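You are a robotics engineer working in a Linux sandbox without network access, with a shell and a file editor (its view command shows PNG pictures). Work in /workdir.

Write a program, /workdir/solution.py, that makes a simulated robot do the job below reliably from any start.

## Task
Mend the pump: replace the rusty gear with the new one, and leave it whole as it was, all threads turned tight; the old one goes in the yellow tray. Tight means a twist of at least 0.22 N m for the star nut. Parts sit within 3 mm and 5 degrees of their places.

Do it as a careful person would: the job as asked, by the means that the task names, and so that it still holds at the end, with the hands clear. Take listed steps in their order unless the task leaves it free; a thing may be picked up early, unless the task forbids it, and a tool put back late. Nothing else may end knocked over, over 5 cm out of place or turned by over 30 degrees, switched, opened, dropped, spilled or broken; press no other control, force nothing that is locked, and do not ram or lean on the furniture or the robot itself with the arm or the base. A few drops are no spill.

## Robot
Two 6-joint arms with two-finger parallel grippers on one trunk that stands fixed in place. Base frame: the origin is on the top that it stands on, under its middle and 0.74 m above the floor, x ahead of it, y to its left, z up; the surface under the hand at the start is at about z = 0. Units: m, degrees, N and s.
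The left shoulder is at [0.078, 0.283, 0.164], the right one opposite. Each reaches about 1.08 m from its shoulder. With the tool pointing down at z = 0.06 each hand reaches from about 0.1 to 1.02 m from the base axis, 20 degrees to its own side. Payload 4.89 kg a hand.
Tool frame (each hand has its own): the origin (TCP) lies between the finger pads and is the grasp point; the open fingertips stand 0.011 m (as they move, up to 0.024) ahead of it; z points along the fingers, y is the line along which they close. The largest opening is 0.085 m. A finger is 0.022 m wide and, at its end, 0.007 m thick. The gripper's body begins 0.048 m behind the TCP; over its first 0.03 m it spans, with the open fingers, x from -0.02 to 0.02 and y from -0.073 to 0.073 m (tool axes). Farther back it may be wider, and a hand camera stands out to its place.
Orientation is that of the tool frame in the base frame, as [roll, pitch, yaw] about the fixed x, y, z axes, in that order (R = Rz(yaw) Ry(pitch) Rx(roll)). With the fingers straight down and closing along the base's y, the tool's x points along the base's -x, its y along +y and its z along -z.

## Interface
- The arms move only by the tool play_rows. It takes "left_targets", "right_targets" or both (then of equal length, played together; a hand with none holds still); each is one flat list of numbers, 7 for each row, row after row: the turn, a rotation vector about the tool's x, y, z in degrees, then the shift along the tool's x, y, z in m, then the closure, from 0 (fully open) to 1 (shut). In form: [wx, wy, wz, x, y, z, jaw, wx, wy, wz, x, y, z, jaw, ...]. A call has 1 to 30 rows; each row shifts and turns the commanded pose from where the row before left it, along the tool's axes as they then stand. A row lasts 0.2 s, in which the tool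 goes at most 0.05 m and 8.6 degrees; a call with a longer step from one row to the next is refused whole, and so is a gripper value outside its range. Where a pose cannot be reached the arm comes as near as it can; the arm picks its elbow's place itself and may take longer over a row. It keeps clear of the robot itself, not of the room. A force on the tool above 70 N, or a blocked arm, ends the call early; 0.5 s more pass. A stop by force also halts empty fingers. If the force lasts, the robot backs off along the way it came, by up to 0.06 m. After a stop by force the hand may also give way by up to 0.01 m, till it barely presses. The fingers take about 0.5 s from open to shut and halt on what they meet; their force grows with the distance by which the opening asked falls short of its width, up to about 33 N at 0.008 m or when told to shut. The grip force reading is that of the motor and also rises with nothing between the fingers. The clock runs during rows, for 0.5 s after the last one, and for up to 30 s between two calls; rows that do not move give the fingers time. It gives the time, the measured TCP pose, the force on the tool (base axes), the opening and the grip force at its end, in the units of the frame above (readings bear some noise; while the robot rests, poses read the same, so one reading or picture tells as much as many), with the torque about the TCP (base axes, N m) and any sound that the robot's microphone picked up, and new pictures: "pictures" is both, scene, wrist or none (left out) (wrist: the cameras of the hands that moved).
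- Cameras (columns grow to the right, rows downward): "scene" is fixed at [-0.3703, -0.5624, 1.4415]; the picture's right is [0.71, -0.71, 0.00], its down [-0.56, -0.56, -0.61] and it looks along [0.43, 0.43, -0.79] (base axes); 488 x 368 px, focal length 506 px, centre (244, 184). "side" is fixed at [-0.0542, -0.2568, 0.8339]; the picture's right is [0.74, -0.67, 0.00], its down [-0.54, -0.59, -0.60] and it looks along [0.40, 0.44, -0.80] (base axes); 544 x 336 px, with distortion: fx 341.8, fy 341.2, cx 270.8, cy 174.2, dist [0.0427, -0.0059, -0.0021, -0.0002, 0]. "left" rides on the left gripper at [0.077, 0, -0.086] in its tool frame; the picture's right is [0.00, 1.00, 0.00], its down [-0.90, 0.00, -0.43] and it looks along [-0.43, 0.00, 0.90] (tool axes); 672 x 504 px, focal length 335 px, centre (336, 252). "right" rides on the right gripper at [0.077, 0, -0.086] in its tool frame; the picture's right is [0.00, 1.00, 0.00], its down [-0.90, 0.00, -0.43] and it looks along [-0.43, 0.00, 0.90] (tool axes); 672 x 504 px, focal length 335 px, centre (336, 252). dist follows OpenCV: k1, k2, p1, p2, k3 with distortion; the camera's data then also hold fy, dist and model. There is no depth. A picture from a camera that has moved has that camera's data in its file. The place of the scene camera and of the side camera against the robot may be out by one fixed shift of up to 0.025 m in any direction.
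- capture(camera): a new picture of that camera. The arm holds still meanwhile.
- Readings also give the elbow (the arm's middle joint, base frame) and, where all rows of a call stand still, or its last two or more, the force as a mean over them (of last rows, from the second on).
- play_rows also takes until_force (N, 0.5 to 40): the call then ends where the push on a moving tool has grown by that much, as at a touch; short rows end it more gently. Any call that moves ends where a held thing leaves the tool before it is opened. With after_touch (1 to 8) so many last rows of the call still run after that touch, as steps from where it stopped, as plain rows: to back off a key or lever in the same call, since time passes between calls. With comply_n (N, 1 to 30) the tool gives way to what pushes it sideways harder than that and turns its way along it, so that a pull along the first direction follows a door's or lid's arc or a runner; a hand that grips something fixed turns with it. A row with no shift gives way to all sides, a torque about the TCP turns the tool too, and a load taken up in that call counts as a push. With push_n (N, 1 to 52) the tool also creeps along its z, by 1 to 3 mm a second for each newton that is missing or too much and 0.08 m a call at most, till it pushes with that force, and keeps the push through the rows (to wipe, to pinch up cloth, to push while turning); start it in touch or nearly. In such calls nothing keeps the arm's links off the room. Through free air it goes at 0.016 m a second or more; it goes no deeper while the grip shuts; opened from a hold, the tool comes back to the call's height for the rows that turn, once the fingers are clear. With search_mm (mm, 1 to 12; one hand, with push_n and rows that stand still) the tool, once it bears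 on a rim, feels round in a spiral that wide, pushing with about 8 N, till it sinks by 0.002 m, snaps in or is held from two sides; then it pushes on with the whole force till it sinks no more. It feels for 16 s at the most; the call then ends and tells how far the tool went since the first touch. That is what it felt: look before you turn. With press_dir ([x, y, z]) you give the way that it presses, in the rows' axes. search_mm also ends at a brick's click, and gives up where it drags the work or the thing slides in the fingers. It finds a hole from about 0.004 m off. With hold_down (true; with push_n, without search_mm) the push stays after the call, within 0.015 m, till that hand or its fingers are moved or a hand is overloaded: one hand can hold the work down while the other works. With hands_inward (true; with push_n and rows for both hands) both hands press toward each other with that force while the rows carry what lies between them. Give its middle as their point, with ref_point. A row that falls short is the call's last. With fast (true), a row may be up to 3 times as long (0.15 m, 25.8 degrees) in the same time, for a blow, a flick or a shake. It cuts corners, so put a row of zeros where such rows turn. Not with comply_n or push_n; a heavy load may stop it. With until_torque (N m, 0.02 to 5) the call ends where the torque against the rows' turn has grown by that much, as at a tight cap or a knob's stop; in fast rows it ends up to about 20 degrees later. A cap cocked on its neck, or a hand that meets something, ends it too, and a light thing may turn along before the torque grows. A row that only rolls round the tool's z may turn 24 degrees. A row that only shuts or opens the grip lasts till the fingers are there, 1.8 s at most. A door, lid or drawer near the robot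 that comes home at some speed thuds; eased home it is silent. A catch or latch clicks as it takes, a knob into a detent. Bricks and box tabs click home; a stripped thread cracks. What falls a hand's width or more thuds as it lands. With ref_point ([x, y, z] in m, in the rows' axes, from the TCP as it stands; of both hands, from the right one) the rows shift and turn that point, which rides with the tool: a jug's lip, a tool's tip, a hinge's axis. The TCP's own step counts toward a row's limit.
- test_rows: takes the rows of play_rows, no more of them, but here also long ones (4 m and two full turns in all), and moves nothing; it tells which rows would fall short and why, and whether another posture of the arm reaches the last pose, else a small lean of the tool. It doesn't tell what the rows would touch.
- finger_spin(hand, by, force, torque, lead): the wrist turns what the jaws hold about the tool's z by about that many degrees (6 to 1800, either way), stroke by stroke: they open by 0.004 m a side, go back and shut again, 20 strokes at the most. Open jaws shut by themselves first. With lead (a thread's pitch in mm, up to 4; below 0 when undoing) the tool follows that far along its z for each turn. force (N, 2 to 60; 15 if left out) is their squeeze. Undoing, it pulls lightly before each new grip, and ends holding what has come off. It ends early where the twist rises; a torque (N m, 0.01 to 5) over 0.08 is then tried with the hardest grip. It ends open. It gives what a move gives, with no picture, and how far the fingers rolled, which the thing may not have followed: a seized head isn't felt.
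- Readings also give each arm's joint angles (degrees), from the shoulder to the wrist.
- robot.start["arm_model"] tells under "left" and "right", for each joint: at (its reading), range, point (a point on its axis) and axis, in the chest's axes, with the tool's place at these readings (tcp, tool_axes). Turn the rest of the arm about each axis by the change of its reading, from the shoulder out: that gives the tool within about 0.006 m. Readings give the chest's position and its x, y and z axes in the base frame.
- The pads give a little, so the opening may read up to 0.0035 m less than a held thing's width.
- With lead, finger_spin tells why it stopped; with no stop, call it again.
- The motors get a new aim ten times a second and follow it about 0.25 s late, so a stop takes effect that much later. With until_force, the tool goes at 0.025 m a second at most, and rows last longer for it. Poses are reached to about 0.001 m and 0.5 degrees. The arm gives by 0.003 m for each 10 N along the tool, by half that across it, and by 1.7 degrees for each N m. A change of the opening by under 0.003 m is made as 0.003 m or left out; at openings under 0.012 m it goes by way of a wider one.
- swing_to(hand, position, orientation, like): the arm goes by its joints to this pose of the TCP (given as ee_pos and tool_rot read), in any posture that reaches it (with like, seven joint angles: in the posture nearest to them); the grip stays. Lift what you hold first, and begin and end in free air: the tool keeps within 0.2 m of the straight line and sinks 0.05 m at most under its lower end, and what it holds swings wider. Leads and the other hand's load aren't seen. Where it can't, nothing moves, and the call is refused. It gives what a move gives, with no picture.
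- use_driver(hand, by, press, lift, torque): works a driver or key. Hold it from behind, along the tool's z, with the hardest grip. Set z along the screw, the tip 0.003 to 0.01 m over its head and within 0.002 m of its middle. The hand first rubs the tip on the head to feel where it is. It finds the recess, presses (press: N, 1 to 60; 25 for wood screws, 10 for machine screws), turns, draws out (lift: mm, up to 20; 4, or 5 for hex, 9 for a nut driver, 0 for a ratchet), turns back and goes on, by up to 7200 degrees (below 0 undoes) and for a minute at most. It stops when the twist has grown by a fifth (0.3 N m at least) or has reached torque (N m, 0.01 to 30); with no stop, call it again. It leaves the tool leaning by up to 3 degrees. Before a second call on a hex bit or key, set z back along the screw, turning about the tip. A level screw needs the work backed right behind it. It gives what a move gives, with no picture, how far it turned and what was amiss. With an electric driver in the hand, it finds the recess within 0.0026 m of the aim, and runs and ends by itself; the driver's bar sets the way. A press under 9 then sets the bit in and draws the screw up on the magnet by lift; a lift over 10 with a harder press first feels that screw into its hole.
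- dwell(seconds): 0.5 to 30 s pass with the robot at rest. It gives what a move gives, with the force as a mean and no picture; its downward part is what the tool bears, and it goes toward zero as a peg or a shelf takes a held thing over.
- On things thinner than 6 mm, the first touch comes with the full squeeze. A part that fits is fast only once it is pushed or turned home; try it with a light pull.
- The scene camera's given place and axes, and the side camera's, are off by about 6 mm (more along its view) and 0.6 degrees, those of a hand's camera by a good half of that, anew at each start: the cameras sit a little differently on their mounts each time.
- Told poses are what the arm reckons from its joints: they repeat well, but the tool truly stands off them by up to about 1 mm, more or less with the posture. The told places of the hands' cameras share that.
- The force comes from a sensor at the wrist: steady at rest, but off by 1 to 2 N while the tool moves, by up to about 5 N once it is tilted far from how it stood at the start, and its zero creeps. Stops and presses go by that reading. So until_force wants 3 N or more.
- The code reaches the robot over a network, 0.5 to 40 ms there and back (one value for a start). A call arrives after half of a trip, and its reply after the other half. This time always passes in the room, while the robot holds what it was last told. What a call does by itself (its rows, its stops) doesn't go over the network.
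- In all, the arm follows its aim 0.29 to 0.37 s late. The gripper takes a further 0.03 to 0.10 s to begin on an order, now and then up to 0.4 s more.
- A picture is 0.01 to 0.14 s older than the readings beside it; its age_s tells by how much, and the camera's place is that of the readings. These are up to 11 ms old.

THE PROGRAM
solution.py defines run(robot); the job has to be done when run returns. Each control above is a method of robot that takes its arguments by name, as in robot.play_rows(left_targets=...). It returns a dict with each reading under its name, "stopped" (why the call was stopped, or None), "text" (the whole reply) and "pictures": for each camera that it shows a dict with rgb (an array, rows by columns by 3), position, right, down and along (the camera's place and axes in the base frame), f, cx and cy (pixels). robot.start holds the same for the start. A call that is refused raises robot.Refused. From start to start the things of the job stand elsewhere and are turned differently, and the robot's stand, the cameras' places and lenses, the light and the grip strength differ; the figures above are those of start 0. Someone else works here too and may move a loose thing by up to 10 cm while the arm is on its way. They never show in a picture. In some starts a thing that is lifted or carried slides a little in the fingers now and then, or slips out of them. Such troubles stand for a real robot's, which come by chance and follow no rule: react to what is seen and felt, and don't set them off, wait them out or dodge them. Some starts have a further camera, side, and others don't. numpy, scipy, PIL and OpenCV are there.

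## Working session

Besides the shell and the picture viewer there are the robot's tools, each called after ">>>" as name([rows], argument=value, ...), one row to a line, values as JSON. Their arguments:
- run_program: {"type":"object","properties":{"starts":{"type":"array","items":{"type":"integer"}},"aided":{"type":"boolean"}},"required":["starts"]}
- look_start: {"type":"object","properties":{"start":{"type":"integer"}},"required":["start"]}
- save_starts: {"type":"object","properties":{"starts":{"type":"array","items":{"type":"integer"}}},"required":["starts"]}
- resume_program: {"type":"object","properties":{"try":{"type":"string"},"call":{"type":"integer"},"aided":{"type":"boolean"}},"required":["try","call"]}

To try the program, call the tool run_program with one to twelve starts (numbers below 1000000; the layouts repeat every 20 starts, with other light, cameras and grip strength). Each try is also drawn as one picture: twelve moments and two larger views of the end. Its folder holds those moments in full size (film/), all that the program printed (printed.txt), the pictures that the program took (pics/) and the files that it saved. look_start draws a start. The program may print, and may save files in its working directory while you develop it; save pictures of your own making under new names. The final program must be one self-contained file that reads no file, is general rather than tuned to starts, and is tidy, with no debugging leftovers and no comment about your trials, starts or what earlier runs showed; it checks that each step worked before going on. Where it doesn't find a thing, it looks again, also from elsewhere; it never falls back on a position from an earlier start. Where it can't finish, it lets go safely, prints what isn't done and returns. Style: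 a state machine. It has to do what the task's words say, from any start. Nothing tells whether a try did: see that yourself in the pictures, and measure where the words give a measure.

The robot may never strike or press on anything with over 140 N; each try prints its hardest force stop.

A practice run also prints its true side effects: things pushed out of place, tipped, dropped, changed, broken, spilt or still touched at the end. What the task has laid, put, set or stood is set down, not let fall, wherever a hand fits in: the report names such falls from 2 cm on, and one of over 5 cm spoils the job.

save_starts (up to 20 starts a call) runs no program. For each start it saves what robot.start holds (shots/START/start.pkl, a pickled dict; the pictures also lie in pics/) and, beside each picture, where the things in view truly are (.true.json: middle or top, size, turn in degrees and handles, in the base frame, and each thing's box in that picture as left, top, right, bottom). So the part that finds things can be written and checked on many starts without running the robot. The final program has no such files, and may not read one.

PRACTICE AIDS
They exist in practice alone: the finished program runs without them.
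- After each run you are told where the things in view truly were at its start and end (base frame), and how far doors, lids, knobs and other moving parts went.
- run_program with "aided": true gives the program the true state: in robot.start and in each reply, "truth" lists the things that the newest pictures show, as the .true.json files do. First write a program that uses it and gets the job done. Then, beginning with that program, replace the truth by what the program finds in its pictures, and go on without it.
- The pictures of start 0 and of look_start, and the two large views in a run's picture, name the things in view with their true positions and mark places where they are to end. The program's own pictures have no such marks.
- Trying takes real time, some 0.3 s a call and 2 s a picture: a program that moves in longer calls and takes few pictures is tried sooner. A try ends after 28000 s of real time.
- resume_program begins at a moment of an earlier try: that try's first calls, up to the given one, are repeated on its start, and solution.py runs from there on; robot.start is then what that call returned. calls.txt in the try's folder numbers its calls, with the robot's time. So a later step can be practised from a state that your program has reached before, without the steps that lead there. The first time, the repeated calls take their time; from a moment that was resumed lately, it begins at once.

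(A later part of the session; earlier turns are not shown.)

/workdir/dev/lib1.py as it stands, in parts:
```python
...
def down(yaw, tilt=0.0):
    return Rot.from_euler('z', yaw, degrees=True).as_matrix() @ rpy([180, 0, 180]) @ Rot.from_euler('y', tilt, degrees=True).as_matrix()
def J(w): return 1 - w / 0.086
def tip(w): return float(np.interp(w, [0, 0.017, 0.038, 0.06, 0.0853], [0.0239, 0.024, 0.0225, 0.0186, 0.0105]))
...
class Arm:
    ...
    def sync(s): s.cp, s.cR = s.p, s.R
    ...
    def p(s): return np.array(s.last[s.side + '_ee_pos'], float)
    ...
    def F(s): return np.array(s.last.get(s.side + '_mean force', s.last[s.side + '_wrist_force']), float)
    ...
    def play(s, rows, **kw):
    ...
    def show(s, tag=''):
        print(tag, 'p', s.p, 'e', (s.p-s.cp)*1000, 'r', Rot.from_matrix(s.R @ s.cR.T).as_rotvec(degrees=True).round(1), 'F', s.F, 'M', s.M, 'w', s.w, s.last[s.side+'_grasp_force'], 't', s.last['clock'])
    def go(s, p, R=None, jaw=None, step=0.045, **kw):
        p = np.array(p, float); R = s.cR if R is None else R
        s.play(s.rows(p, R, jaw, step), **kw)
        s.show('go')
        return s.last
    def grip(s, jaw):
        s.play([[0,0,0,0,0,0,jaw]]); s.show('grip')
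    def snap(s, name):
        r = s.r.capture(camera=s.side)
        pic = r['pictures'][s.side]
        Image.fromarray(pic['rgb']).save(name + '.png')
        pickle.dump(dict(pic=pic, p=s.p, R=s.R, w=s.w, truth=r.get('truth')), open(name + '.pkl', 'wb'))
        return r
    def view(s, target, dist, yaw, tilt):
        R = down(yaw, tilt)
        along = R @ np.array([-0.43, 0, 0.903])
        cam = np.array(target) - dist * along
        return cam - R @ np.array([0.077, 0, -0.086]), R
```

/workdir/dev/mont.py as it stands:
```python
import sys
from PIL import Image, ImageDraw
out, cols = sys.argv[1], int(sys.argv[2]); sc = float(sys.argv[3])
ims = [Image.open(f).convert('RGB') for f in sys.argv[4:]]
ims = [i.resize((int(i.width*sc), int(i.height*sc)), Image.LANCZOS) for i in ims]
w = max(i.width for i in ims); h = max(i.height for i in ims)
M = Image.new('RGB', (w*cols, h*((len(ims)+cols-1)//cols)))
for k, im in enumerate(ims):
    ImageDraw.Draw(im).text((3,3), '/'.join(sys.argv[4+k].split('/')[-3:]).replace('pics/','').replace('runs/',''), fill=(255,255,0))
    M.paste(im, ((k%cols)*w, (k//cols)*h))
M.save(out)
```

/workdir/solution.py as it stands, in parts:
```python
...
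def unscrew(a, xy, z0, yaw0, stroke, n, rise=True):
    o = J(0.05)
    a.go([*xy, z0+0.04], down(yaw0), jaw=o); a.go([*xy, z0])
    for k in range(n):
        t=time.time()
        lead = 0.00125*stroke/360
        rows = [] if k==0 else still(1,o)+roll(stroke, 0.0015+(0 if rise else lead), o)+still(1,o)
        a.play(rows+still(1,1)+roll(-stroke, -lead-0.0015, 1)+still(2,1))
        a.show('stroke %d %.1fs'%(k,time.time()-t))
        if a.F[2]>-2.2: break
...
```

```bash
cd /workdir; cut -c1-175 runs/005_start0/printed.txt
```

```text
go p [ 0.5589 -0.0505  0.4005] e [0.2 0.3 0.5] r [-0.  -0.1  0. ] F [ 0.2 -0.3 -0.5] M [ 0.03  0.03 -0.03] w 0.0853 0.1 t 1.2
go p [ 0.2451 -0.0307  0.3499] e [ 0.1 -0.7 -0.1] r [ 0.1 -0.   0. ] F [ 0.3  0.1 -0.1] M [0.01 0.03 0.  ] w 0.0853 0.1 t 4.3
go p [0.2447 0.0478 0.2   ] e [-0.3 -1.2 -0. ] r [-0.1  0.2 -0. ] F [-0.2 -0.3 -0.1] M [ 0.06 -0.03  0.01] w 0.0853 0.1 t 5.8
go p [0.2453 0.0487 0.1506] e [ 0.3    -0.3    -0.0429] r [-0.1  0.2 -0.1] F [ 0.1 -0.3  0.4] M [ 0.04  0.01 -0.01] w 0.0491 0.2 t 8.1
go p [0.2449 0.0479 0.1106] e [-0.1    -1.1    -0.0429] r [-0.1  0.1  0. ] F [ 0.6  0.  -0.1] M [-0.01  0.06 -0.01] w 0.0491 0.0 t 8.9
stroke 0 4.8s p [0.2449 0.049  0.1111] e [-0.1     0.     -1.6679] r [-0.2 -0.  -0.1] F [ 0.88  1.   -4.88] M [-0.01  0.08 -0.02] w 0.0357 32.6 t 12.0
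stroke 1 7.8s p [0.2452 0.0489 0.1119] e [ 0.2    -0.1    -1.4929] r [-0.   0.1 -0.1] F [ 0.81  1.2  -5.72] M [ 0.06  0.03 -0.04] w 0.0357 32.9 t 18.1
stroke 2 8.8s p [0.2451 0.049  0.1126] e [ 0.1     0.     -1.4179] r [-0.   0.1 -0.2] F [ 0.69  0.81 -5.79] M [ 0.04  0.06 -0.04] w 0.0357 32.5 t 24.3
stroke 3 10.3s p [0.2452 0.0491 0.1131] e [ 0.2     0.1    -1.5429] r [-0.1  0.   0.1] F [ 0.63  0.98 -4.29] M [ 0.06  0.09 -0.04] w 0.0357 32.4 t 30.4
stroke 4 8.3s p [0.245  0.049  0.1141] e [ 0.      0.     -1.1679] r [ 0.   0.1 -0.1] F [ 1.02  0.36 -4.38] M [ 0.12  0.03 -0.06] w 0.0357 32.5 t 36.5
stroke 5 8.7s p [0.2453 0.0491 0.1147] e [ 0.3     0.1    -1.1929] r [-0.1  0.2 -0.1] F [ 0.24  1.02 -3.63] M [ 0.03  0.01 -0.04] w 0.0357 32.6 t 42.8
stroke 6 7.8s p [0.2454 0.0491 0.1163] e [ 0.4     0.1    -0.2179] r [-0.   0.2  0.2] F [ 2.6   3.28 -3.57] M [ 0.01  0.07 -0.05] w 0.0357 33.0 t 48.5
stroke 7 7.4s p [0.245  0.0488 0.117 ] e [ 0.     -0.2    -0.1429] r [0.1 0.3 0.1] F [ 0.5   0.34 -2.99] M [-0.05  0.04 -0.03] w 0.0357 32.3 t 54.6
stroke 8 6.6s p [0.2446 0.0489 0.1178] e [-0.4    -0.1     0.0321] r [-0.1  0.   0.4] F [-2.05  2.99 -2.57] M [ 0.05  0.02 -0.05] w 0.0357 32.4 t 60.3
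stroke 9 6.4s p [0.2452 0.049  0.1186] e [0.2    0.     0.2071] r [-0.1  0.2 -0.2] F [ 0.67  0.69 -4.67] M [ 0.01  0.05 -0.03] w 0.0357 32.6 t 66.4
stroke 10 5.3s p [0.2447 0.049  0.1192] e [-0.3     0.      0.1821] r [-0.3  0.1  0.1] F [ 0.31  0.2  -2.86] M [ 0.03  0.04 -0.03] w 0.0357 32.6 t 72.3
stroke 11 5.2s p [0.2448 0.0487 0.1203] e [-0.2    -0.3     0.6571] r [-0.1  0.2 -0.2] F [ 0.28  0.96 -2.89] M [ 0.03  0.07 -0.06] w 0.0357 32.6 t 78.0
stroke 12 5.4s p [0.2448 0.049  0.1224] e [-0.2     0.      2.1321] r [ 0.   0.1 -0.1] F [ 0.25  0.1  -0.45] M [ 0.    0.05 -0.04] w 0.0357 32.6 t 83.7
go p [0.2448 0.0487 0.152 ] e [-0.2    -0.3     1.7321] r [ 0.   0.1 -0.1] F [ 0.1  0.  -1. ] M [ 0.    0.03 -0.04] w 0.0357 32.4 t 84.5
go p [0.2447 0.049  0.1621] e [-0.3  0.   2.1] r [ 0.   0.1 -0.1] F [ 0.  -0.2 -0.9] M [ 0.03  0.01 -0.04] w 0.0357 32.8 t 85.8
go p [ 0.1395 -0.0608  0.1619] e [-0.5 -0.8  1.9] r [0.1 0.  0.1] F [ 0.9  0.2 -0.2] M [-0.02  0.14 -0.02] w 0.0357 32.7 t 89.7
go p [ 0.1393 -0.0607  0.0418] e [-0.7 -0.7  2.8] r [0.2 0.  0.1] F [ 0.7 -0.1 -0.5] M [0.02 0.1  0.  ] w 0.0357 32.3 t 91.0
  stopped: stopped in row 6 (right hand): the force on the tool changed by as much as was asked; the commanded pose now lies on the row's line, as far along as t
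down p [ 0.1394 -0.0602  0.0345] e [0. 0. 0.] r [0. 0. 0.] F [ 0.  -0.1  0.2] M [ 0.03 -0.01 -0.01] w 0.0357 32.5 t 92.7
grip p [ 0.1394 -0.0602  0.0345] e [0. 0. 0.] r [0. 0. 0.] F [ 0.12 -0.1  -0.2 ] M [ 0.   -0.01 -0.01] w 0.0512 0.0 t 93.8
go p [ 0.1399 -0.0607  0.1598] e [-0.1 -0.7 -0.2] r [ 0.1 -0.1 -0. ] F [ 0.5 -0.2 -0.8] M [ 0.03  0.09 -0.03] w 0.0512 0.2 t 95.1
go p [0.246  0.0486 0.1997] e [ 1.  -0.4 -0.3] r [-0.2  0.1  0.1] F [ 0.4 -0.5  0.1] M [ 0.08  0.05 -0.04] w 0.0512 0.1 t 97.0
go p [0.2455 0.1508 0.1991] e [ 0.5 -0.2 -0.9] r [-0.2 -0.   0.1] F [ 0.1 -0.1 -0.2] M [ 0.04  0.01 -0.02] w 0.0512 0.0 t 98.7
go p [0.2456 0.1508 0.1583] e [ 0.6    -0.2    -1.1429] r [-0.2  0.2 -0.1] F [ 0.5  0.  -0.3] M [ 0.01  0.07 -0.01] w 0.0483 0.0 t 100.9
go p [0.245  0.1506 0.1186] e [ 0.     -0.4    -0.8429] r [-0.2  0.2  0. ] F [ 0.4  0.  -0.2] M [ 0.    0.07 -0.01] w 0.0483 0.1 t 101.8
stroke 0 4.8s p [0.2448 0.1509 0.1194] e [-0.2    -0.1    -2.1679] r [ 0.  -0.1 -0.2] F [-1.4   3.32 -4.76] M [ 0.22 -0.09 -0.08] w 0.0357 32.9 t 104.9
stroke 1 7.5s p [0.2445 0.1508 0.1195] e [-0.5    -0.2    -2.0679] r [-0.1 -0.  -0.3] F [-1.55  2.65 -2.7 ] M [ 0.05 -0.02 -0.06] w 0.0357 32.2 t 111.0
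stroke 2 7.9s p [0.2443 0.1506 0.1194] e [-0.7    -0.4    -2.1679] r [-0.2  0.1 -0.2] F [-3.6   0.15 -1.42] M [ 0.01 -0.03 -0.07] w 0.0357 32.7 t 117.1
  stopped: stopped in row 1 (right hand): the held thing left the tool; the commanded pose is now the measured one
go p [0.246  0.1506 0.1504] e [0. 0. 0.] r [0. 0. 0.] F [ 0.3  0.1 -0.6] M [ 0.01  0.05 -0.04] w 0.0 24.8 t 118.0
go p [0.246  0.1505 0.1602] e [ 0.  -0.1  0.2] r [-0.1  0.   0. ] F [ 0.  -0.4 -0.4] M [ 0.07  0.   -0.02] w 0.0 24.5 t 119.3
go p [ 0.1396 -0.1298  0.1603] e [-0.4  0.2  0.3] r [ 0.4 -0.1 -0. ] F [ 0.  -0.5 -0.5] M [ 0.08  0.   -0.02] w 0.0 24.4 t 123.0
go p [ 0.1398 -0.1296  0.0401] e [-0.2  0.4  1.1] r [0.1 0.1 0. ] F [1.1 0.5 0. ] M [-0.04  0.13 -0.01] w 0.0 24.4 t 124.3
  stopped: stopped in row 10 (right hand): the force on the tool changed by as much as was asked; the commanded pose now lies on the row's line, as far along as 
down p [ 0.1398 -0.1299  0.0238] e [0. 0. 0.] r [0. 0. 0.] F [ 0.  -0.3  0.4] M [ 0.04  0.   -0.01] w 0.0 24.3 t 126.9
grip p [ 0.1397 -0.1299  0.0242] e [-0.1  0.   0.4] r [0. 0. 0.] F [ 0.26 -0.11  1.2 ] M [ 0.01  0.05 -0.01] w 0.016 0.0 t 128.0
go p [ 0.1394 -0.1299  0.1597] e [-0.6  0.1 -0.3] r [ 0.1 -0.1 -0. ] F [ 0.3 -0.2 -0.2] M [ 0.03  0.04 -0.02] w 0.016 0.1 t 129.5
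go p [0.2448 0.1001 0.2001] e [-0.2  0.1  0.1] r [-0.2  0.1 -0. ] F [ 0.5 -0.3 -0.2] M [ 0.05  0.06 -0.01] w 0.0853 0.1 t 131.7
go p [0.2444 0.1318 0.1375] e [-0.6    -0.7839  0.2455] r [ 0.1 -0.3 -0.1] F [0.4 0.1 0.2] M [ 0.04  0.05 -0.05] w 0.0853 0.1 t 133.2
go p [0.2449 0.0994 0.1501] e [-0.1 -0.6  0.1] r [-0.1  0.  -0.2] F [ 0.1  0.3 -0.4] M [-0.02  0.04 -0.03] w 0.0853 0.0 t 135.1
go p [0.2451 0.0998 0.0806] e [ 0.1    -0.2    -0.3545] r [-0.2  0.  -0.2] F [0.5 0.3 0.8] M [-0.01  0.08 -0.01] w 0.0853 0.0 t 136.5
grip p [0.245  0.0998 0.0808] e [ 0.     -0.2    -0.1545] r [ 0.  -0.  -0.2] F [ 0.32 -0.16  0.98] M [-0.28  0.23 -0.04] w 0.058 33.1 t 138.6
  stopped: stopped in row 6 (right hand): the held thing left the tool; the commanded pose is now the measured one
go p [0.2449 0.1    0.1256] e [0. 0. 0.] r [0. 0. 0.] F [-0.1 -0.6 -0.1] M [ 0.1  -0.02 -0.02] w 0.0048 0.1 t 140.7
go p [0.2447 0.0999 0.1597] e [-0.2 -0.1 -0.3] r [0. 0. 0.] F [ 0.  -0.4 -0.4] M [ 0.06  0.02 -0.03] w 0.0 22.0 t 141.9
go p [0.1649 0.02   0.16  ] e [-0.1  0.   0. ] r [ 0.2 -0.2 -0.1] F [ 0.3  0.4 -0.6] M [-0.05  0.05 -0.03] w 0.0 21.4 t 143.2
go p [0.1654 0.0201 0.0274] e [0.4 0.1 0.4] r [-0.   0.  -0.1] F [0.4 0.1 0.4] M [ 0.    0.05 -0.01] w 0.0 21.3 t 144.5
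  stopped: stopped in row 5 (right hand): the force on the tool changed by as much as was asked; the commanded pose now lies on the row's line, as far along as t
down p [0.1653 0.0203 0.0237] e [0. 0. 0.] r [0. 0. 0.] F [0.  0.3 0.8] M [-0.03 -0.01 -0.01] w 0.0 21.8 t 145.9
grip p [0.1653 0.0203 0.0241] e [0.  0.  0.4] r [0. 0. 0.] F [0.37 0.16 1.36] M [-0.04  0.09 -0.01] w 0.016 0.1 t 147.0
go p [0.1651 0.0197 0.1598] e [ 0.1 -0.3 -0.2] r [ 0.1 -0.  -0. ] F [0.1 0.  0. ] M [ 0.    0.01 -0.01] w 0.016 0.0 t 148.5
go p [0.2452 0.0998 0.1996] e [ 0.2 -0.2 -0.4] r [-0.  -0.1 -0.1] F [ 1.  -0.2  0. ] M [ 0.06  0.12 -0.02] w 0.0853 0.0 t 150.2
go p [0.245  0.1319 0.1186] e [-0.     -0.6839 -0.6545] r [-0.  0.  0.] F [0.5 0.4 0.2] M [-0.01  0.05 -0.05] w 0.0853 0.0 t 151.7
go p [0.2448 0.0999 0.1501] e [-0.2 -0.1  0.1] r [-0.1 -0.1  0. ] F [ 0.3  0.1 -0.6] M [ 0.    0.04 -0.04] w 0.0853 0.0 t 153.5
go p [0.2447 0.1    0.0708] e [-0.3     0.      0.6455] r [-0.1 -0.1  0.1] F [ 0.1 -0.1 -0.1] M [ 0.02  0.01 -0.01] w 0.0853 0.0 t 154.9
grip p [0.2447 0.1    0.0707] e [-0.3     0.      0.5455] r [-0.1  0.1 -0. ] F [-0.11 -0.5   2.79] M [ 0.14 -0.11 -0.07] w 0.058 32.3 t 157.3
  stopped: stopped in row 7 (right hand): the force on the tool passed its limit at 70 N (the readings are from after the stop); the commanded pose is now the me
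go p [0.2449 0.0982 0.1008] e [0. 0. 0.] r [0. 0. 0.] F [ 0.5 -0.1  0. ] M [0.02 0.05 0.  ] w 0.0372 0.1 t 159.7
  stopped: stopped in row 2 (right hand): the held thing left the tool; the commanded pose is now the measured one
go p [0.2445 0.0977 0.1578] e [0. 0. 0.] r [0. 0. 0.] F [ 0.5  0.2 -0.6] M [ 0.    0.07 -0.03] w 0.0 26.4 t 161.0
go p [0.3396 0.0296 0.16  ] e [-0.4 -0.4  0. ] r [-0.  0.  0.] F [ 0.   0.3 -0.9] M [-0.06 -0.01  0.  ] w 0.0 26.6 t 162.3
go p [0.3396 0.0293 0.028 ] e [-0.4 -0.7  1. ] r [-0.2 -0.1  0. ] F [-0.1  0.4  0. ] M [-0.03 -0.01  0.  ] w 0.0 26.0 t 163.6
  stopped: stopped in row 4 (right hand): the force on the tool changed by as much as was asked; the commanded pose now lies on the row's line, as far along as t
down p [0.3398 0.0295 0.0237] e [0. 0. 0.] r [0. 0. 0.] F [0.4 0.3 0.6] M [0.01 0.04 0.  ] w 0.0 26.9 t 164.9
grip p [0.3399 0.0294 0.024 ] e [ 0.1 -0.1  0.3] r [0. 0. 0.] F [ 0.35 -0.01  1.01] M [-0.02  0.02 -0.01] w 0.016 0.1 t 166.0
go p [0.3401 0.0301 0.1602] e [0.1 0.1 0.2] r [-0.  -0.1  0. ] F [ 0.1 -0.2 -0.9] M [ 0.03  0.01 -0.02] w 0.016 0.1 t 167.5
go p [0.2448 0.1002 0.2   ] e [-0.2  0.2  0. ] r [-0.  -0.1 -0.1] F [ 0.  -0.2 -0.1] M [ 0.04  0.   -0.01] w 0.0853 0.0 t 169.1
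go p [0.2454 0.1326 0.1095] e [0.4    0.0161 0.2455] r [ 0.2 -0.1 -0.1] F [0.4 0.1 0.1] M [ 0.02  0.04 -0.04] w 0.0853 0.1 t 170.6
go p [0.2448 0.0818 0.1497] e [-0.2 -0.2 -0.3] r [ 0.2 -0.1 -0.2] F [ 0.2  0.1 -0.1] M [ 0.    0.05 -0.01] w 0.0399 0.1 t 172.5
  stopped: stopped in row 2 (right hand): the force on the tool passed its limit at 70 N (the readings are from after the stop); the commanded pose is now the me
go p [0.2452 0.0824 0.0998] e [0. 0. 0.] r [0. 0. 0.] F [-0.5 -0.6  2.9] M [ 0.04  0.02 -0.02] w 0.0433 0.1 t 174.1
grip p [0.2451 0.0824 0.1015] e [-0.1  0.   1.7] r [0. 0. 0.] F [-0.57 -0.92  5.8 ] M [ 0.05  0.06 -0.01] w 0.0 22.9 t 175.5
  stopped: stopped in row 3 (right hand): the held thing left the tool; the commanded pose is now the measured one
go p [0.2452 0.0823 0.1187] e [0. 0. 0.] r [0. 0. 0.] F [ 0.   0.8 -0.4] M [-0.1   0.   -0.01] w 0.0 25.4 t 176.8
go p [0.2454 0.0821 0.1601] e [ 0.2 -0.2  0.1] r [0. 0. 0.] F [ 0.  -0.3 -0.6] M [ 0.05  0.01 -0.02] w 0.0 25.5 t 178.1
go p [ 0.2716 -0.1513  0.1597] e [-0.4 -0.3 -0.3] r [ 0.2  0.1 -0.1] F [-0.1 -0.7  0. ] M [ 0.12  0.   -0.01] w 0.0 25.8 t 179.9
go p [ 0.2715 -0.1519  0.0574] e [-0.5 -0.9  0.4] r [-0.1  0.1 -0.1] F [ 0.3 -0.3  0. ] M [0.06 0.05 0.  ] w 0.0 25.5 t 181.2
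down p [ 0.272  -0.1514  0.037 ] e [ 0.  -0.4  0. ] r [ 0.   0.1 -0.1] F [ 0.2 -0.1 -0.4] M [0.04 0.03 0.01] w 0.0 25.3 t 183.9
grip p [ 0.272  -0.1514  0.037 ] e [ 0.  -0.4  0. ] r [ 0.   0.1 -0.1] F [ 0.31 -0.03 -0.37] M [0.01 0.07 0.  ] w 0.016 0.1 t 185.0
go p [ 0.2713 -0.1508  0.1594] e [-0.7  0.2 -0.6] r [-0.  -0.1 -0.2] F [ 0.  -0.3 -1. ] M [ 0.07 -0.01 -0.02] w 0.016 0.0 t 186.3
go p [0.2449 0.0997 0.2004] e [-0.1 -0.3  0.4] r [-0.3  0.  -0.1] F [ 0.1 -0.4  0.4] M [ 0.06  0.   -0.02] w 0.0848 0.0 t 188.6
go p [0.2448 0.1319 0.0896] e [-0.2    -0.6711  0.3485] r [-0.1 -0.   0.1] F [ 0.5 -0.2  0.1] M [ 0.04  0.06 -0.04] w 0.0848 0.0 t 190.0
go p [0.2441 0.0816 0.1202] e [-0.9 -0.4  0.2] r [ 0.  -0.2  0. ] F [ 0.3 -0.2  0. ] M [ 0.03  0.06 -0.01] w 0.0848 0.1 t 191.9
go p [0.245  0.0821 0.1596] e [ 0.   0.1 -0.4] r [0. 0. 0.] F [ 0.6 -0.4 -0.2] M [ 0.05  0.09 -0.01] w 0.0848 0.0 t 195.3
go p [0.2046 0.0993 0.1354] e [ 0.0231 -0.7    -0.1665] r [ 0.1 -0.  -0.1] F [-0.1 -0.7 -0.7] M [ 0.11 -0.05  0.01] w 0.0848 0.0 t 197.2
go p [0.2448 0.0324 0.3392] e [-0.2    -0.363  -0.0977] r [ 0.  -0.  -0.2] F [0.3 0.1 0.1] M [ 0.02  0.04 -0.05] w 0.0848 0.0 t 201.1
```

```bash
cd /workdir; R=runs/005_start0; python3 dev/mont.py v/m.png 2 1.2 $R/n0.png $R/n1.png $R/c0.png $R/e3.png; grep -n "capture" $R/calls.txt | head -8
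```

```text
20:20 84.5 s capture
27:27 95.1 s capture
29:29 97.0 s capture
37:37 118.0 s capture
44:44 129.5 s capture
47:47 133.2 s capture
49:49 135.1 s capture
51:51 136.6 s capture
```

View /workdir/v/m.png

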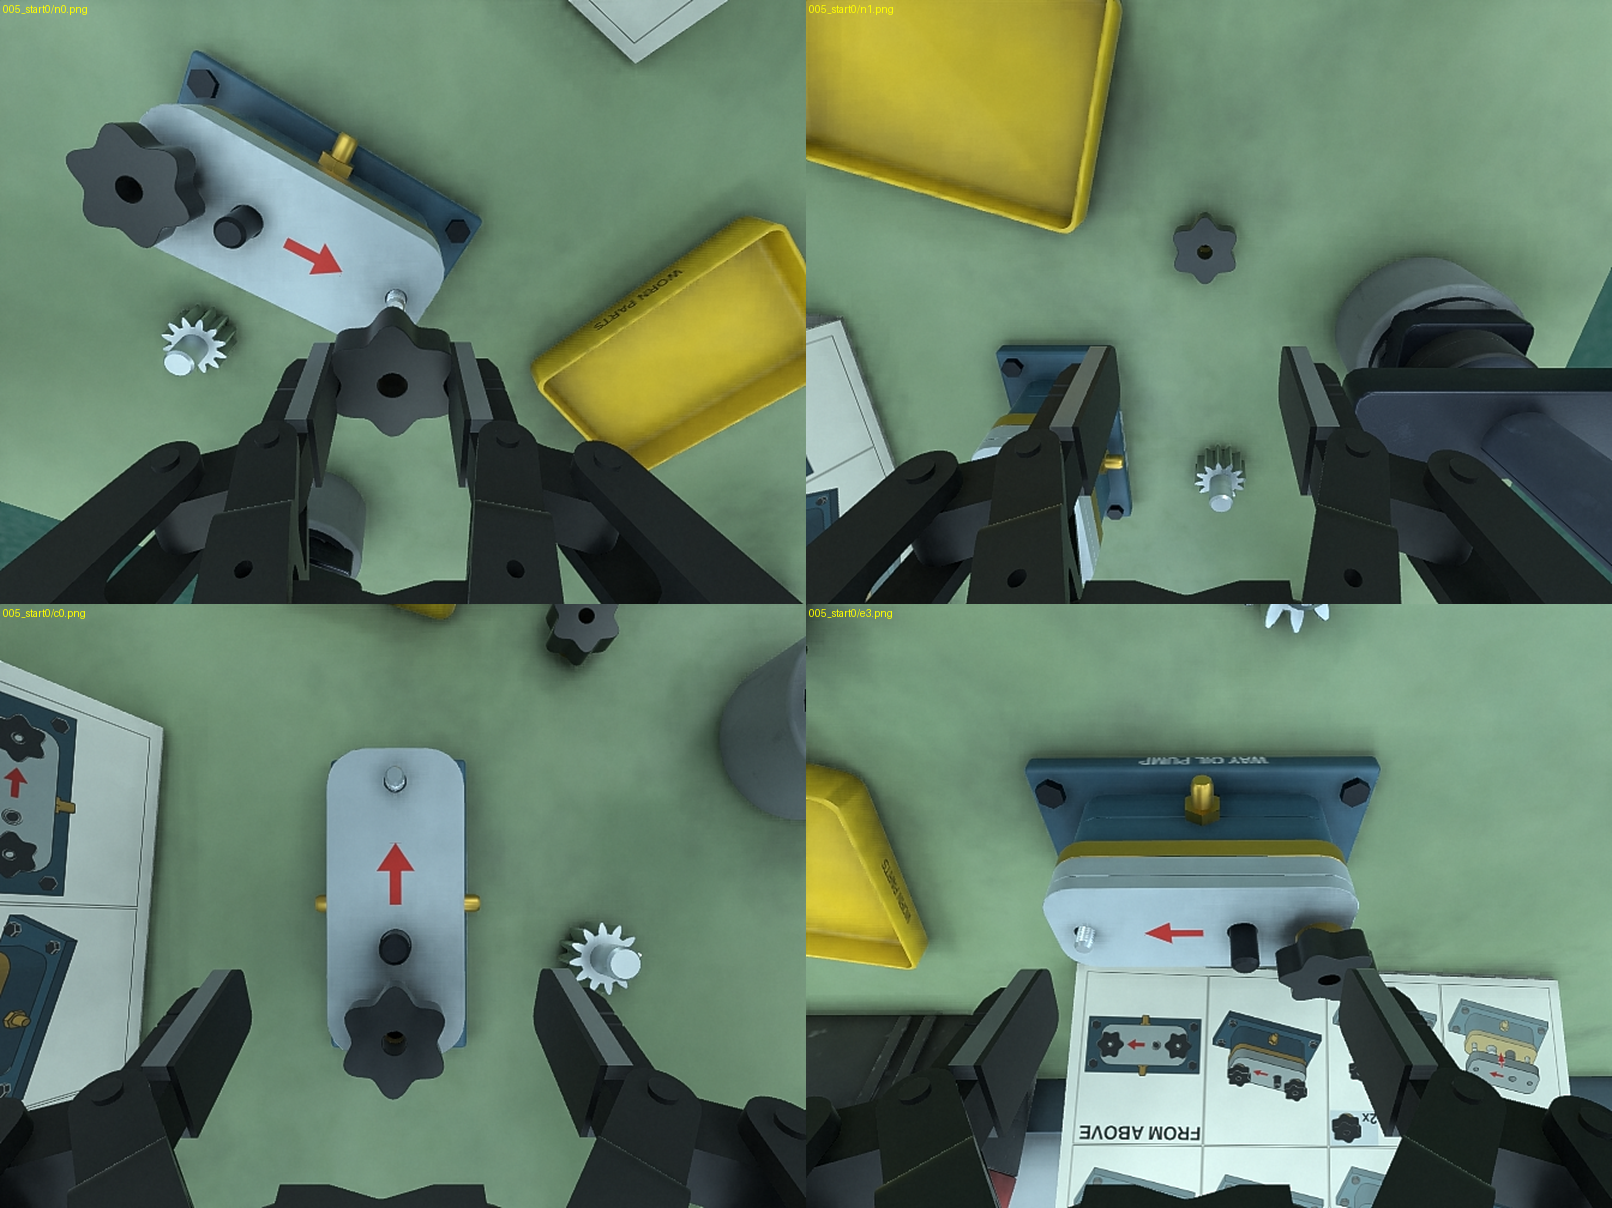

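```bash
cd /workdir; cat >> dev/lib1.py <<'EOF'
def roll(deg, dz, jaw):
    n = math.ceil(abs(deg)/24)
    return [[0,0,deg/n,0,0,dz/n,jaw]]*n
def still(n, jaw): return [[0,0,0,0,0,0,jaw]]*n
def put(a, xy, z, yaw):
    a.go([*a.cp[:2], 0.16]); a.go([*xy, 0.16], down(yaw)); a.go([*xy, z+0.006])
    a.play([[0,0,0,0,0,0.002,1]]*10, until_force=4); a.show('down')
    a.grip(J(min(a.w+0.016,0.086))); a.go([*xy, 0.16])
EOF
sed -i "s/^        s.show('go')/        if s.last['stopped']: s.show('go')/" dev/lib1.py
cat dev/lib1.py > solution.py; cat >> solution.py <<'EOF'
def unscrew(a, xy, z0, yaw0, stroke, n):
    o = J(0.05)
    a.go([*xy, z0+0.04], down(yaw0), jaw=o); a.go([*xy, z0])
    for k in range(n):
        t=time.time()
        lead = 0.00125*stroke/360
        rows = [] if k==0 else still(1,o)+roll(stroke, a.cp[2]-z0, o)+still(1,o)
        a.play(rows+still(1,1)+roll(-stroke, -lead, 1)+still(1,1))
        a.show('stroke %d %.1fs'%(k,time.time()-t))
        if k>=9:
            z=a.p[2]
            a.play([[0,0,0,0,0,-0.003,1]]+still(2,1)); a.show('   pull')
            if a.p[2]-z>0.002 and a.F[2]>-2.2: break
        a.sync()
def run(robot):
    a = Arm(robot, 'right'); a.jaw=J(0.05)
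    a.go([0.245,0.151,0.2], down(90))
    unscrew(a, [0.245,0.151], 0.0968+tip(0.036), 30, 180, 16)
    a.go(a.cp+[0,0,0.03]); a.snap('n2')
    if a.w<0.03: return
    put(a, [0.14,-0.13], 0.033, 90); a.snap('n3')
    a.go([0.245,0.1,0.2], down(90), jaw=0)
    a.go(*a.view([0.245,0.1,0.078], 0.17, 90, 25.5)); a.snap('c0')
    a.go([0.245,0.1,0.15], down(90), jaw=0); a.snap('c1')
    a.go([0.245,0.1,0.062+tip(0.058)]); a.snap('c2'); a.grip(1); a.snap('c3')
    a.go(a.cp+[0,0,0.045], step=0.004, until_force=12); a.show('lifted'); a.snap('c4')
    if a.last['stopped']: return
    put(a, [0.165,0.02], 0.021, 90); a.snap('c5')
    a.go([0.245,0.1,0.2], down(90), jaw=0)
    a.go(*a.view([0.245,0.1,0.06], 0.17, 90, 25.5)); a.snap('p0')
    a.go([0.245,0.1,0.15], down(90), jaw=0); a.snap('p1')
    a.go([0.245,0.1,0.0512+tip(0.058)]); a.snap('p2'); a.grip(1); a.snap('p3')
    a.go(a.cp+[0,0,0.055], step=0.004, until_force=12); a.show('lifted'); a.snap('p4')
    if a.last['stopped']: return
    put(a, [0.34,0.03], 0.021, 90); a.snap('p5')
    a.go([0.245,0.1,0.2], down(90), jaw=0)
    a.go(*a.view([0.245,0.1,0.05], 0.17, 90, 25.5)); a.snap('g0')
    a.go([0.245,0.082,0.15], down(90), jaw=J(0.04)); print(a.snap('g1')['truth'][:3])
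    a.go([0.245,0.082,0.053+tip(0.016)]); a.snap('g2'); a.grip(1); a.snap('g3')
    a.go(a.cp+[0,0,0.055], step=0.004, until_force=12); a.show('lifted'); a.snap('g4')
    if a.last['stopped']: return
    put(a, [0.272,-0.151], 0.051, 90); a.snap('g5')
    a.go([0.245,0.1,0.2], down(90), jaw=0)
    a.go(*a.view([0.245,0.1,0.05], 0.15, 90, 25.5)); a.snap('e0')
    a.go([0.245,0.082,0.12], down(90), jaw=0); a.snap('e1')
    a.go([0.245,0.082,0.16], down(0), jaw=0); a.snap('e2')
    a.go(*a.view([0.245,0.1,0.06], 0.19, 0, -25)); a.snap('e3')
    a.go(*a.view([0.245,0.0,0.0], 0.45, 90, 25.5)); a.snap('e4')
EOF
```

```text
(no output)
```

>>> resume_program(try="005_start0", call=28, aided=true)

```text
start 0: the program ran to its end; ended at 265 s after 94 calls; force stops 0; side effects: none; picture: runs/006_start0/film.png
truly, at the start (base frame, m): drive gear middle [0.245, 0.118, 0.063], turned -90.0 degrees; new gear middle [0.128, 0.132, 0.02], turned -24.0 degrees; bearing plate middle [0.245, 0.1, 0.055], turned -90.0 degrees; pump cover middle [0.245, 0.1, 0.069], turned -90.0 degrees; star nut middle [0.245, 0.151, 0.089], turned -90.0 degrees; star nut middle [0.245, 0.049, 0.089], turned -90.0 degrees; repair tool box lid middle [0.589, -0.33, 0.167], turned to -0.0 degrees (shut 0.0, open 105.0); leaflet middle [0.499, 0.195, 0.133], turned -95.0 degrees; repair tool box middle [0.59, -0.33, 0.062], turned -90.0 degrees; worn parts tray middle [0.272, -0.151, 0.013], turned 163.0 degrees
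truly, at the end (base frame, m): drive gear middle [0.245, 0.118, 0.063], turned -90.0 degrees; new gear middle [0.128, 0.132, 0.02], turned -24.0 degrees; bearing plate middle [0.341, 0.03, 0.005], turned -90.0 degrees; pump cover middle [0.165, 0.02, 0.009], turned -90.0 degrees; star nut middle [0.141, -0.13, 0.011], turned -30.0 degrees; star nut middle [0.14, -0.06, 0.011], turned -30.0 degrees; rusty gear middle [0.272, -0.152, 0.024], turned -75.0 degrees; yellow tray top [0.272, -0.151, 0.004], turned 163.0 degrees; leaflet middle [0.499, 0.195, 0.133], turned -95.0 degrees; worn parts tray middle [0.272, -0.151, 0.013], turned 163.0 degrees
truly, parts that move: repair tool box lid turns from 0 (shut) to 105 (open) degrees: -0 at the start, -0 to -0 on the way, -0 at the end
] M [0.05 0.01 0.  ] w 0.0512 0.0 t 186.6
grip p [0.2447 0.0996 0.0824] e [-0.3    -0.4     1.4455] r [ 0.2 -0.1 -0.1] F [-0.12 -0.55  0.52] M [-0.21  0.11  0.  ] w 0.058 32.3 t 197.5
lifted p [0.2449 0.0999 0.1277] e [-0.1    -0.1     1.7455] r [ 0.1 -0.1 -0.1] F [ 0.1 -0.5 -4.1] M [ 0.08  0.   -0.02] w 0.058 32.6 t 201.0
  stopped: stopped in row 4 (right hand): the force on the tool changed by as much as was asked; the commanded pose now lies on the row's line, as far along as t
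down p [0.1644 0.0201 0.025 ] e [0. 0. 0.] r [0. 0. 0.] F [ 0.5  0.1 -2.5] M [-0.03  0.02 -0.01] w 0.058 32.0 t 206.2
grip p [0.1641 0.0201 0.025 ] e [-0.3  0.   0. ] r [0. 0. 0.] F [-1.25 -0.07 -0.63] M [0.01 0.08 0.  ] w 0.0735 0.2 t 207.7
grip p [0.2451 0.0994 0.0697] e [ 0.1    -0.6    -0.4545] r [0.  0.1 0. ] F [-0.07 -0.4   1.07] M [ 0.11 -0.04 -0.02] w 0.058 32.9 t 217.8
lifted p [0.2452 0.0996 0.1243] e [ 0.2    -0.4    -0.8545] r [-0.2  0.1 -0. ] F [ 0.1  0.2 -6.1] M [-0.04  0.   -0.01] w 0.058 32.7 t 221.7
  stopped: stopped in row 5 (right hand): the force on the tool changed by as much as was asked; the commanded pose now lies on the row's line, as far along as t
down p [0.3404 0.0297 0.0199] e [0. 0. 0.] r [0. 0. 0.] F [ 0.3 -0.2 -5.1] M [0.03 0.06 0.01] w 0.058 32.6 t 227.2
grip p [0.3404 0.0297 0.0199] e [0. 0. 0.] r [0. 0. 0.] F [ 0.13 -0.07 -1.05] M [ 0.05 -0.01 -0.02] w 0.0735 0.0 t 228.3
[{'name': 'drive gear', 'centre': [0.245, 0.118, 0.063], 'size': [0.041, 0.041, 0.066], 'yaw': -90.0, 'tilt': 0, 'foot_top_z': [0.03, 0.096]}, {'name': 'new gear', 'centre': [0.128, 0.132, 0.02], 'size': [0.041, 0.041, 0.04], 'yaw': -24.0, 'tilt': 0, 'foot_top_z': [0.0, 0.04]}, {'name': 'bearing plate', 'centre': [0.341, 0.03, 0.005], 'size': [0.13, 0.058, 0.01], 'yaw': -90.0, 'tilt': 0, 'foot_top_z': [0.0, 0.01]}]
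grip p [0.2449 0.0818 0.0771] e [-0.1    -0.2     0.1059] r [0.  0.1 0. ] F [0.49 0.14 0.36] M [0.01 0.12 0.01] w 0.0181 32.7 t 237.7
lifted p [0.2453 0.0822 0.1316] e [ 0.3     0.2    -0.3941] r [ 0. -0.  0.] F [ 0.   0.  -1.9] M [ 0.01 -0.01 -0.03] w 0.0181 32.7 t 241.5
  stopped: stopped in row 5 (right hand): the force on the tool changed by as much as was asked; the commanded pose now lies on the row's line, as far along as t
down p [ 0.2724 -0.1509  0.0511] e [0. 0. 0.] r [0. 0. 0.] F [-0.1  0.   0.1] M [0.04 0.02 0.01] w 0.0181 32.9 t 247.4
grip p [ 0.2724 -0.1509  0.0511] e [0. 0. 0.] r [0. 0. 0.] F [-0.15 -0.07 -0.11] M [0.06 0.   0.  ] w 0.034 0.0 t 248.5
```

```bash
cd /workdir; cut -c1-175 runs/006_start0/printed.txt | head -32
```

```text
stroke 0 6.7s p [0.2446 0.1508 0.12  ] e [-0.4    -0.2    -0.0679] r [ 0.1  0.  -0.4] F [0.3 0.2 0.3] M [-0.03  0.03 -0.03] w 0.0357 32.7 t 104.3
stroke 1 10.4s p [0.2447 0.1509 0.1199] e [ 0.0999  0.1001 -0.1679] r [-0.2  0.1  0.2] F [ 0.1  0.2 -0.1] M [ 0.01 -0.01 -0.05] w 0.0357 32.5 t 109.8
stroke 2 10.8s p [0.2446 0.1508 0.1199] e [-0.1005 -0.1003 -0.1679] r [ 0.1  0.  -0.1] F [ 1.  -0.2  0.7] M [ 0.12  0.25 -0.05] w 0.0357 32.6 t 115.3
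stroke 3 9.1s p [0.2445 0.1508 0.1197] e [-0.1007 -0.     -0.3679] r [-0.1 -0.   0. ] F [ 0.5 -0.4 -0.3] M [ 0.04  0.06 -0.04] w 0.0357 33.2 t 121.0
stroke 4 6.5s p [0.2448 0.151  0.1203] e [0.2989 0.1994 0.2321] r [ 0.  0. -0.] F [ 0.7  0.1 -0.2] M [ 0.06  0.09 -0.05] w 0.0357 32.9 t 126.5
stroke 5 6.0s p [0.2448 0.1507 0.121 ] e [ 0.0007 -0.2996  0.9321] r [0.1 0.  0.1] F [ 0.4 -0.3  0.2] M [ 0.03  0.06 -0.05] w 0.0357 32.3 t 132.0
stroke 6 6.7s p [0.245  0.151  0.1199] e [ 0.2036  0.3002 -0.1679] r [-0.  -0.  -0.1] F [0.3 0.5 0. ] M [-0.01  0.03 -0.05] w 0.0357 32.6 t 137.5
stroke 7 6.2s p [0.2446 0.1509 0.1199] e [-0.4007 -0.1    -0.1679] r [-0.2 -0.1 -0.1] F [ 0.9 -0.5  0.5] M [ 0.03  0.11 -0.05] w 0.0357 32.8 t 142.9
stroke 8 6.4s p [0.2446 0.1508 0.1198] e [-0.0004 -0.1005 -0.2679] r [0.2 0.  0.1] F [ 0.2 -0.5  0.3] M [ 0.    0.01 -0.06] w 0.0357 33.0 t 148.4
stroke 9 5.3s p [0.2443 0.1506 0.1204] e [-0.3006 -0.1998  0.3321] r [-0.2 -0.   0.6] F [-1.7 -2.2  0.8] M [-0.01  0.1  -0.05] w 0.0357 32.4 t 153.9
   pull p [0.2443 0.1506 0.1204] e [-0.3078 -0.1979 -2.6678] r [-0.2 -0.   0.6] F [-1.62 -1.09 -6.5 ] M [0.04 0.05 0.01] w 0.0357 32.6 t 155.2
stroke 10 7.0s p [0.2445 0.1507 0.1237] e [0.2007 0.1011 3.6321] r [ 0.3  0.1 -0.3] F [-2.4 -3.   1. ] M [ 0.04  0.06 -0.05] w 0.0357 33.0 t 161.1
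   pull p [0.2445 0.1507 0.1237] e [0.1943 0.0913 0.6322] r [ 0.3  0.1 -0.3] F [-1.9  -1.15 -6.35] M [ 0.07  0.04 -0.01] w 0.0357 33.3 t 162.4
stroke 11 7.5s p [0.2444 0.1507 0.1237] e [-0.0882 -0.0078  3.6321] r [-0.1 -0.  -0.1] F [-2.8 -2.9  0.8] M [ 0.04  0.   -0.05] w 0.0357 32.9 t 168.3
   pull p [0.2444 0.1507 0.1238] e [-0.0979 -0.0014  0.7321] r [-0.1 -0.  -0.1] F [-2.18 -1.46 -6.58] M [ 0.08 -0.04  0.01] w 0.0357 33.2 t 169.6
stroke 12 7.5s p [0.2448 0.1509 0.1227] e [0.4089 0.1976 2.6321] r [-0.1 -0.2  0.2] F [0.1 0.3 0. ] M [-0.03  0.    0.  ] w 0.0357 33.0 t 175.5
   pull p [0.245  0.1509 0.1262] e [0.6017 0.1995 3.1321] r [-0.1 -0.2  0.1] F [ 0.19  0.21 -0.53] M [-0.02  0.02 -0.01] w 0.0357 32.9 t 176.8
  stopped: stopped in row 5 (right hand): the force on the tool changed by as much as was asked; the commanded pose now lies on the row's line, as far along as t
down p [ 0.1411 -0.1299  0.0372] e [0. 0. 0.] r [0. 0. 0.] F [ 0.5 -0.2  0.3] M [0.07 0.05 0.  ] w 0.0357 32.7 t 185.5
grip p [ 0.1411 -0.1299  0.0372] e [0. 0. 0.] r [0. 0. 0.] F [ 0.38 -0.26 -0.21] M [0.05 0.01 0.  ] w 0.0512 0.0 t 186.6
grip p [0.2447 0.0996 0.0824] e [-0.3    -0.4     1.4455] r [ 0.2 -0.1 -0.1] F [-0.12 -0.55  0.52] M [-0.21  0.11  0.  ] w 0.058 32.3 t 197.5
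lifted p [0.2449 0.0999 0.1277] e [-0.1    -0.1     1.7455] r [ 0.1 -0.1 -0.1] F [ 0.1 -0.5 -4.1] M [ 0.08  0.   -0.02] w 0.058 32.6 t 201.0
  stopped: stopped in row 4 (right hand): the force on the tool changed by as much as was asked; the commanded pose now lies on the row's line, as far along as t
down p [0.1644 0.0201 0.025 ] e [0. 0. 0.] r [0. 0. 0.] F [ 0.5  0.1 -2.5] M [-0.03  0.02 -0.01] w 0.058 32.0 t 206.2
grip p [0.1641 0.0201 0.025 ] e [-0.3  0.   0. ] r [0. 0. 0.] F [-1.25 -0.07 -0.63] M [0.01 0.08 0.  ] w 0.0735 0.2 t 207.7
grip p [0.2451 0.0994 0.0697] e [ 0.1    -0.6    -0.4545] r [0.  0.1 0. ] F [-0.07 -0.4   1.07] M [ 0.11 -0.04 -0.02] w 0.058 32.9 t 217.8
lifted p [0.2452 0.0996 0.1243] e [ 0.2    -0.4    -0.8545] r [-0.2  0.1 -0. ] F [ 0.1  0.2 -6.1] M [-0.04  0.   -0.01] w 0.058 32.7 t 221.7
  stopped: stopped in row 5 (right hand): the force on the tool changed by as much as was asked; the commanded pose now lies on the row's line, as far along as t
down p [0.3404 0.0297 0.0199] e [0. 0. 0.] r [0. 0. 0.] F [ 0.3 -0.2 -5.1] M [0.03 0.06 0.01] w 0.058 32.6 t 227.2
grip p [0.3404 0.0297 0.0199] e [0. 0. 0.] r [0. 0. 0.] F [ 0.13 -0.07 -1.05] M [ 0.05 -0.01 -0.02] w 0.0735 0.0 t 228.3
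[{'name': 'drive gear', 'centre': [0.245, 0.118, 0.063], 'size': [0.041, 0.041, 0.066], 'yaw': -90.0, 'tilt': 0, 'foot_top_z': [0.03, 0.096]}, {'name': 'new gear', 'centre': [
grip p [0.2449 0.0818 0.0771] e [-0.1    -0.2     0.1059] r [0.  0.1 0. ] F [0.49 0.14 0.36] M [0.01 0.12 0.01] w 0.0181 32.7 t 237.7
```

```bash
cd /workdir; R=runs/006_start0; python3 dev/mont.py v/m.png 3 0.95 $R/c0.png $R/c2.png $R/c4.png $R/p0.png $R/p3.png $R/p4.png $R/g0.png $R/g3.png $R/g4.png;  python3 -c "
from PIL import Image
R='runs/006_start0/'
M=Image.new('RGB',(1800,1300))
for k,(n,b) in enumerate([('e0',(236,130,436,380)),('g0',(236,130,436,380)),('p0',(236,130,436,380))]):
    M.paste(Image.open(R+n+'.png').crop(b).resize((600,750),Image.LANCZOS),(k*600,0))
M.paste(Image.open(R+'e3.png').crop((170,110,500,330)).resize((825,550),Image.LANCZOS),(0,750))
M.paste(Image.open(R+'e4.png').resize((733,550),Image.LANCZOS),(900,750))
M.save('v/m2.png')"
```

```text
(no output)
```

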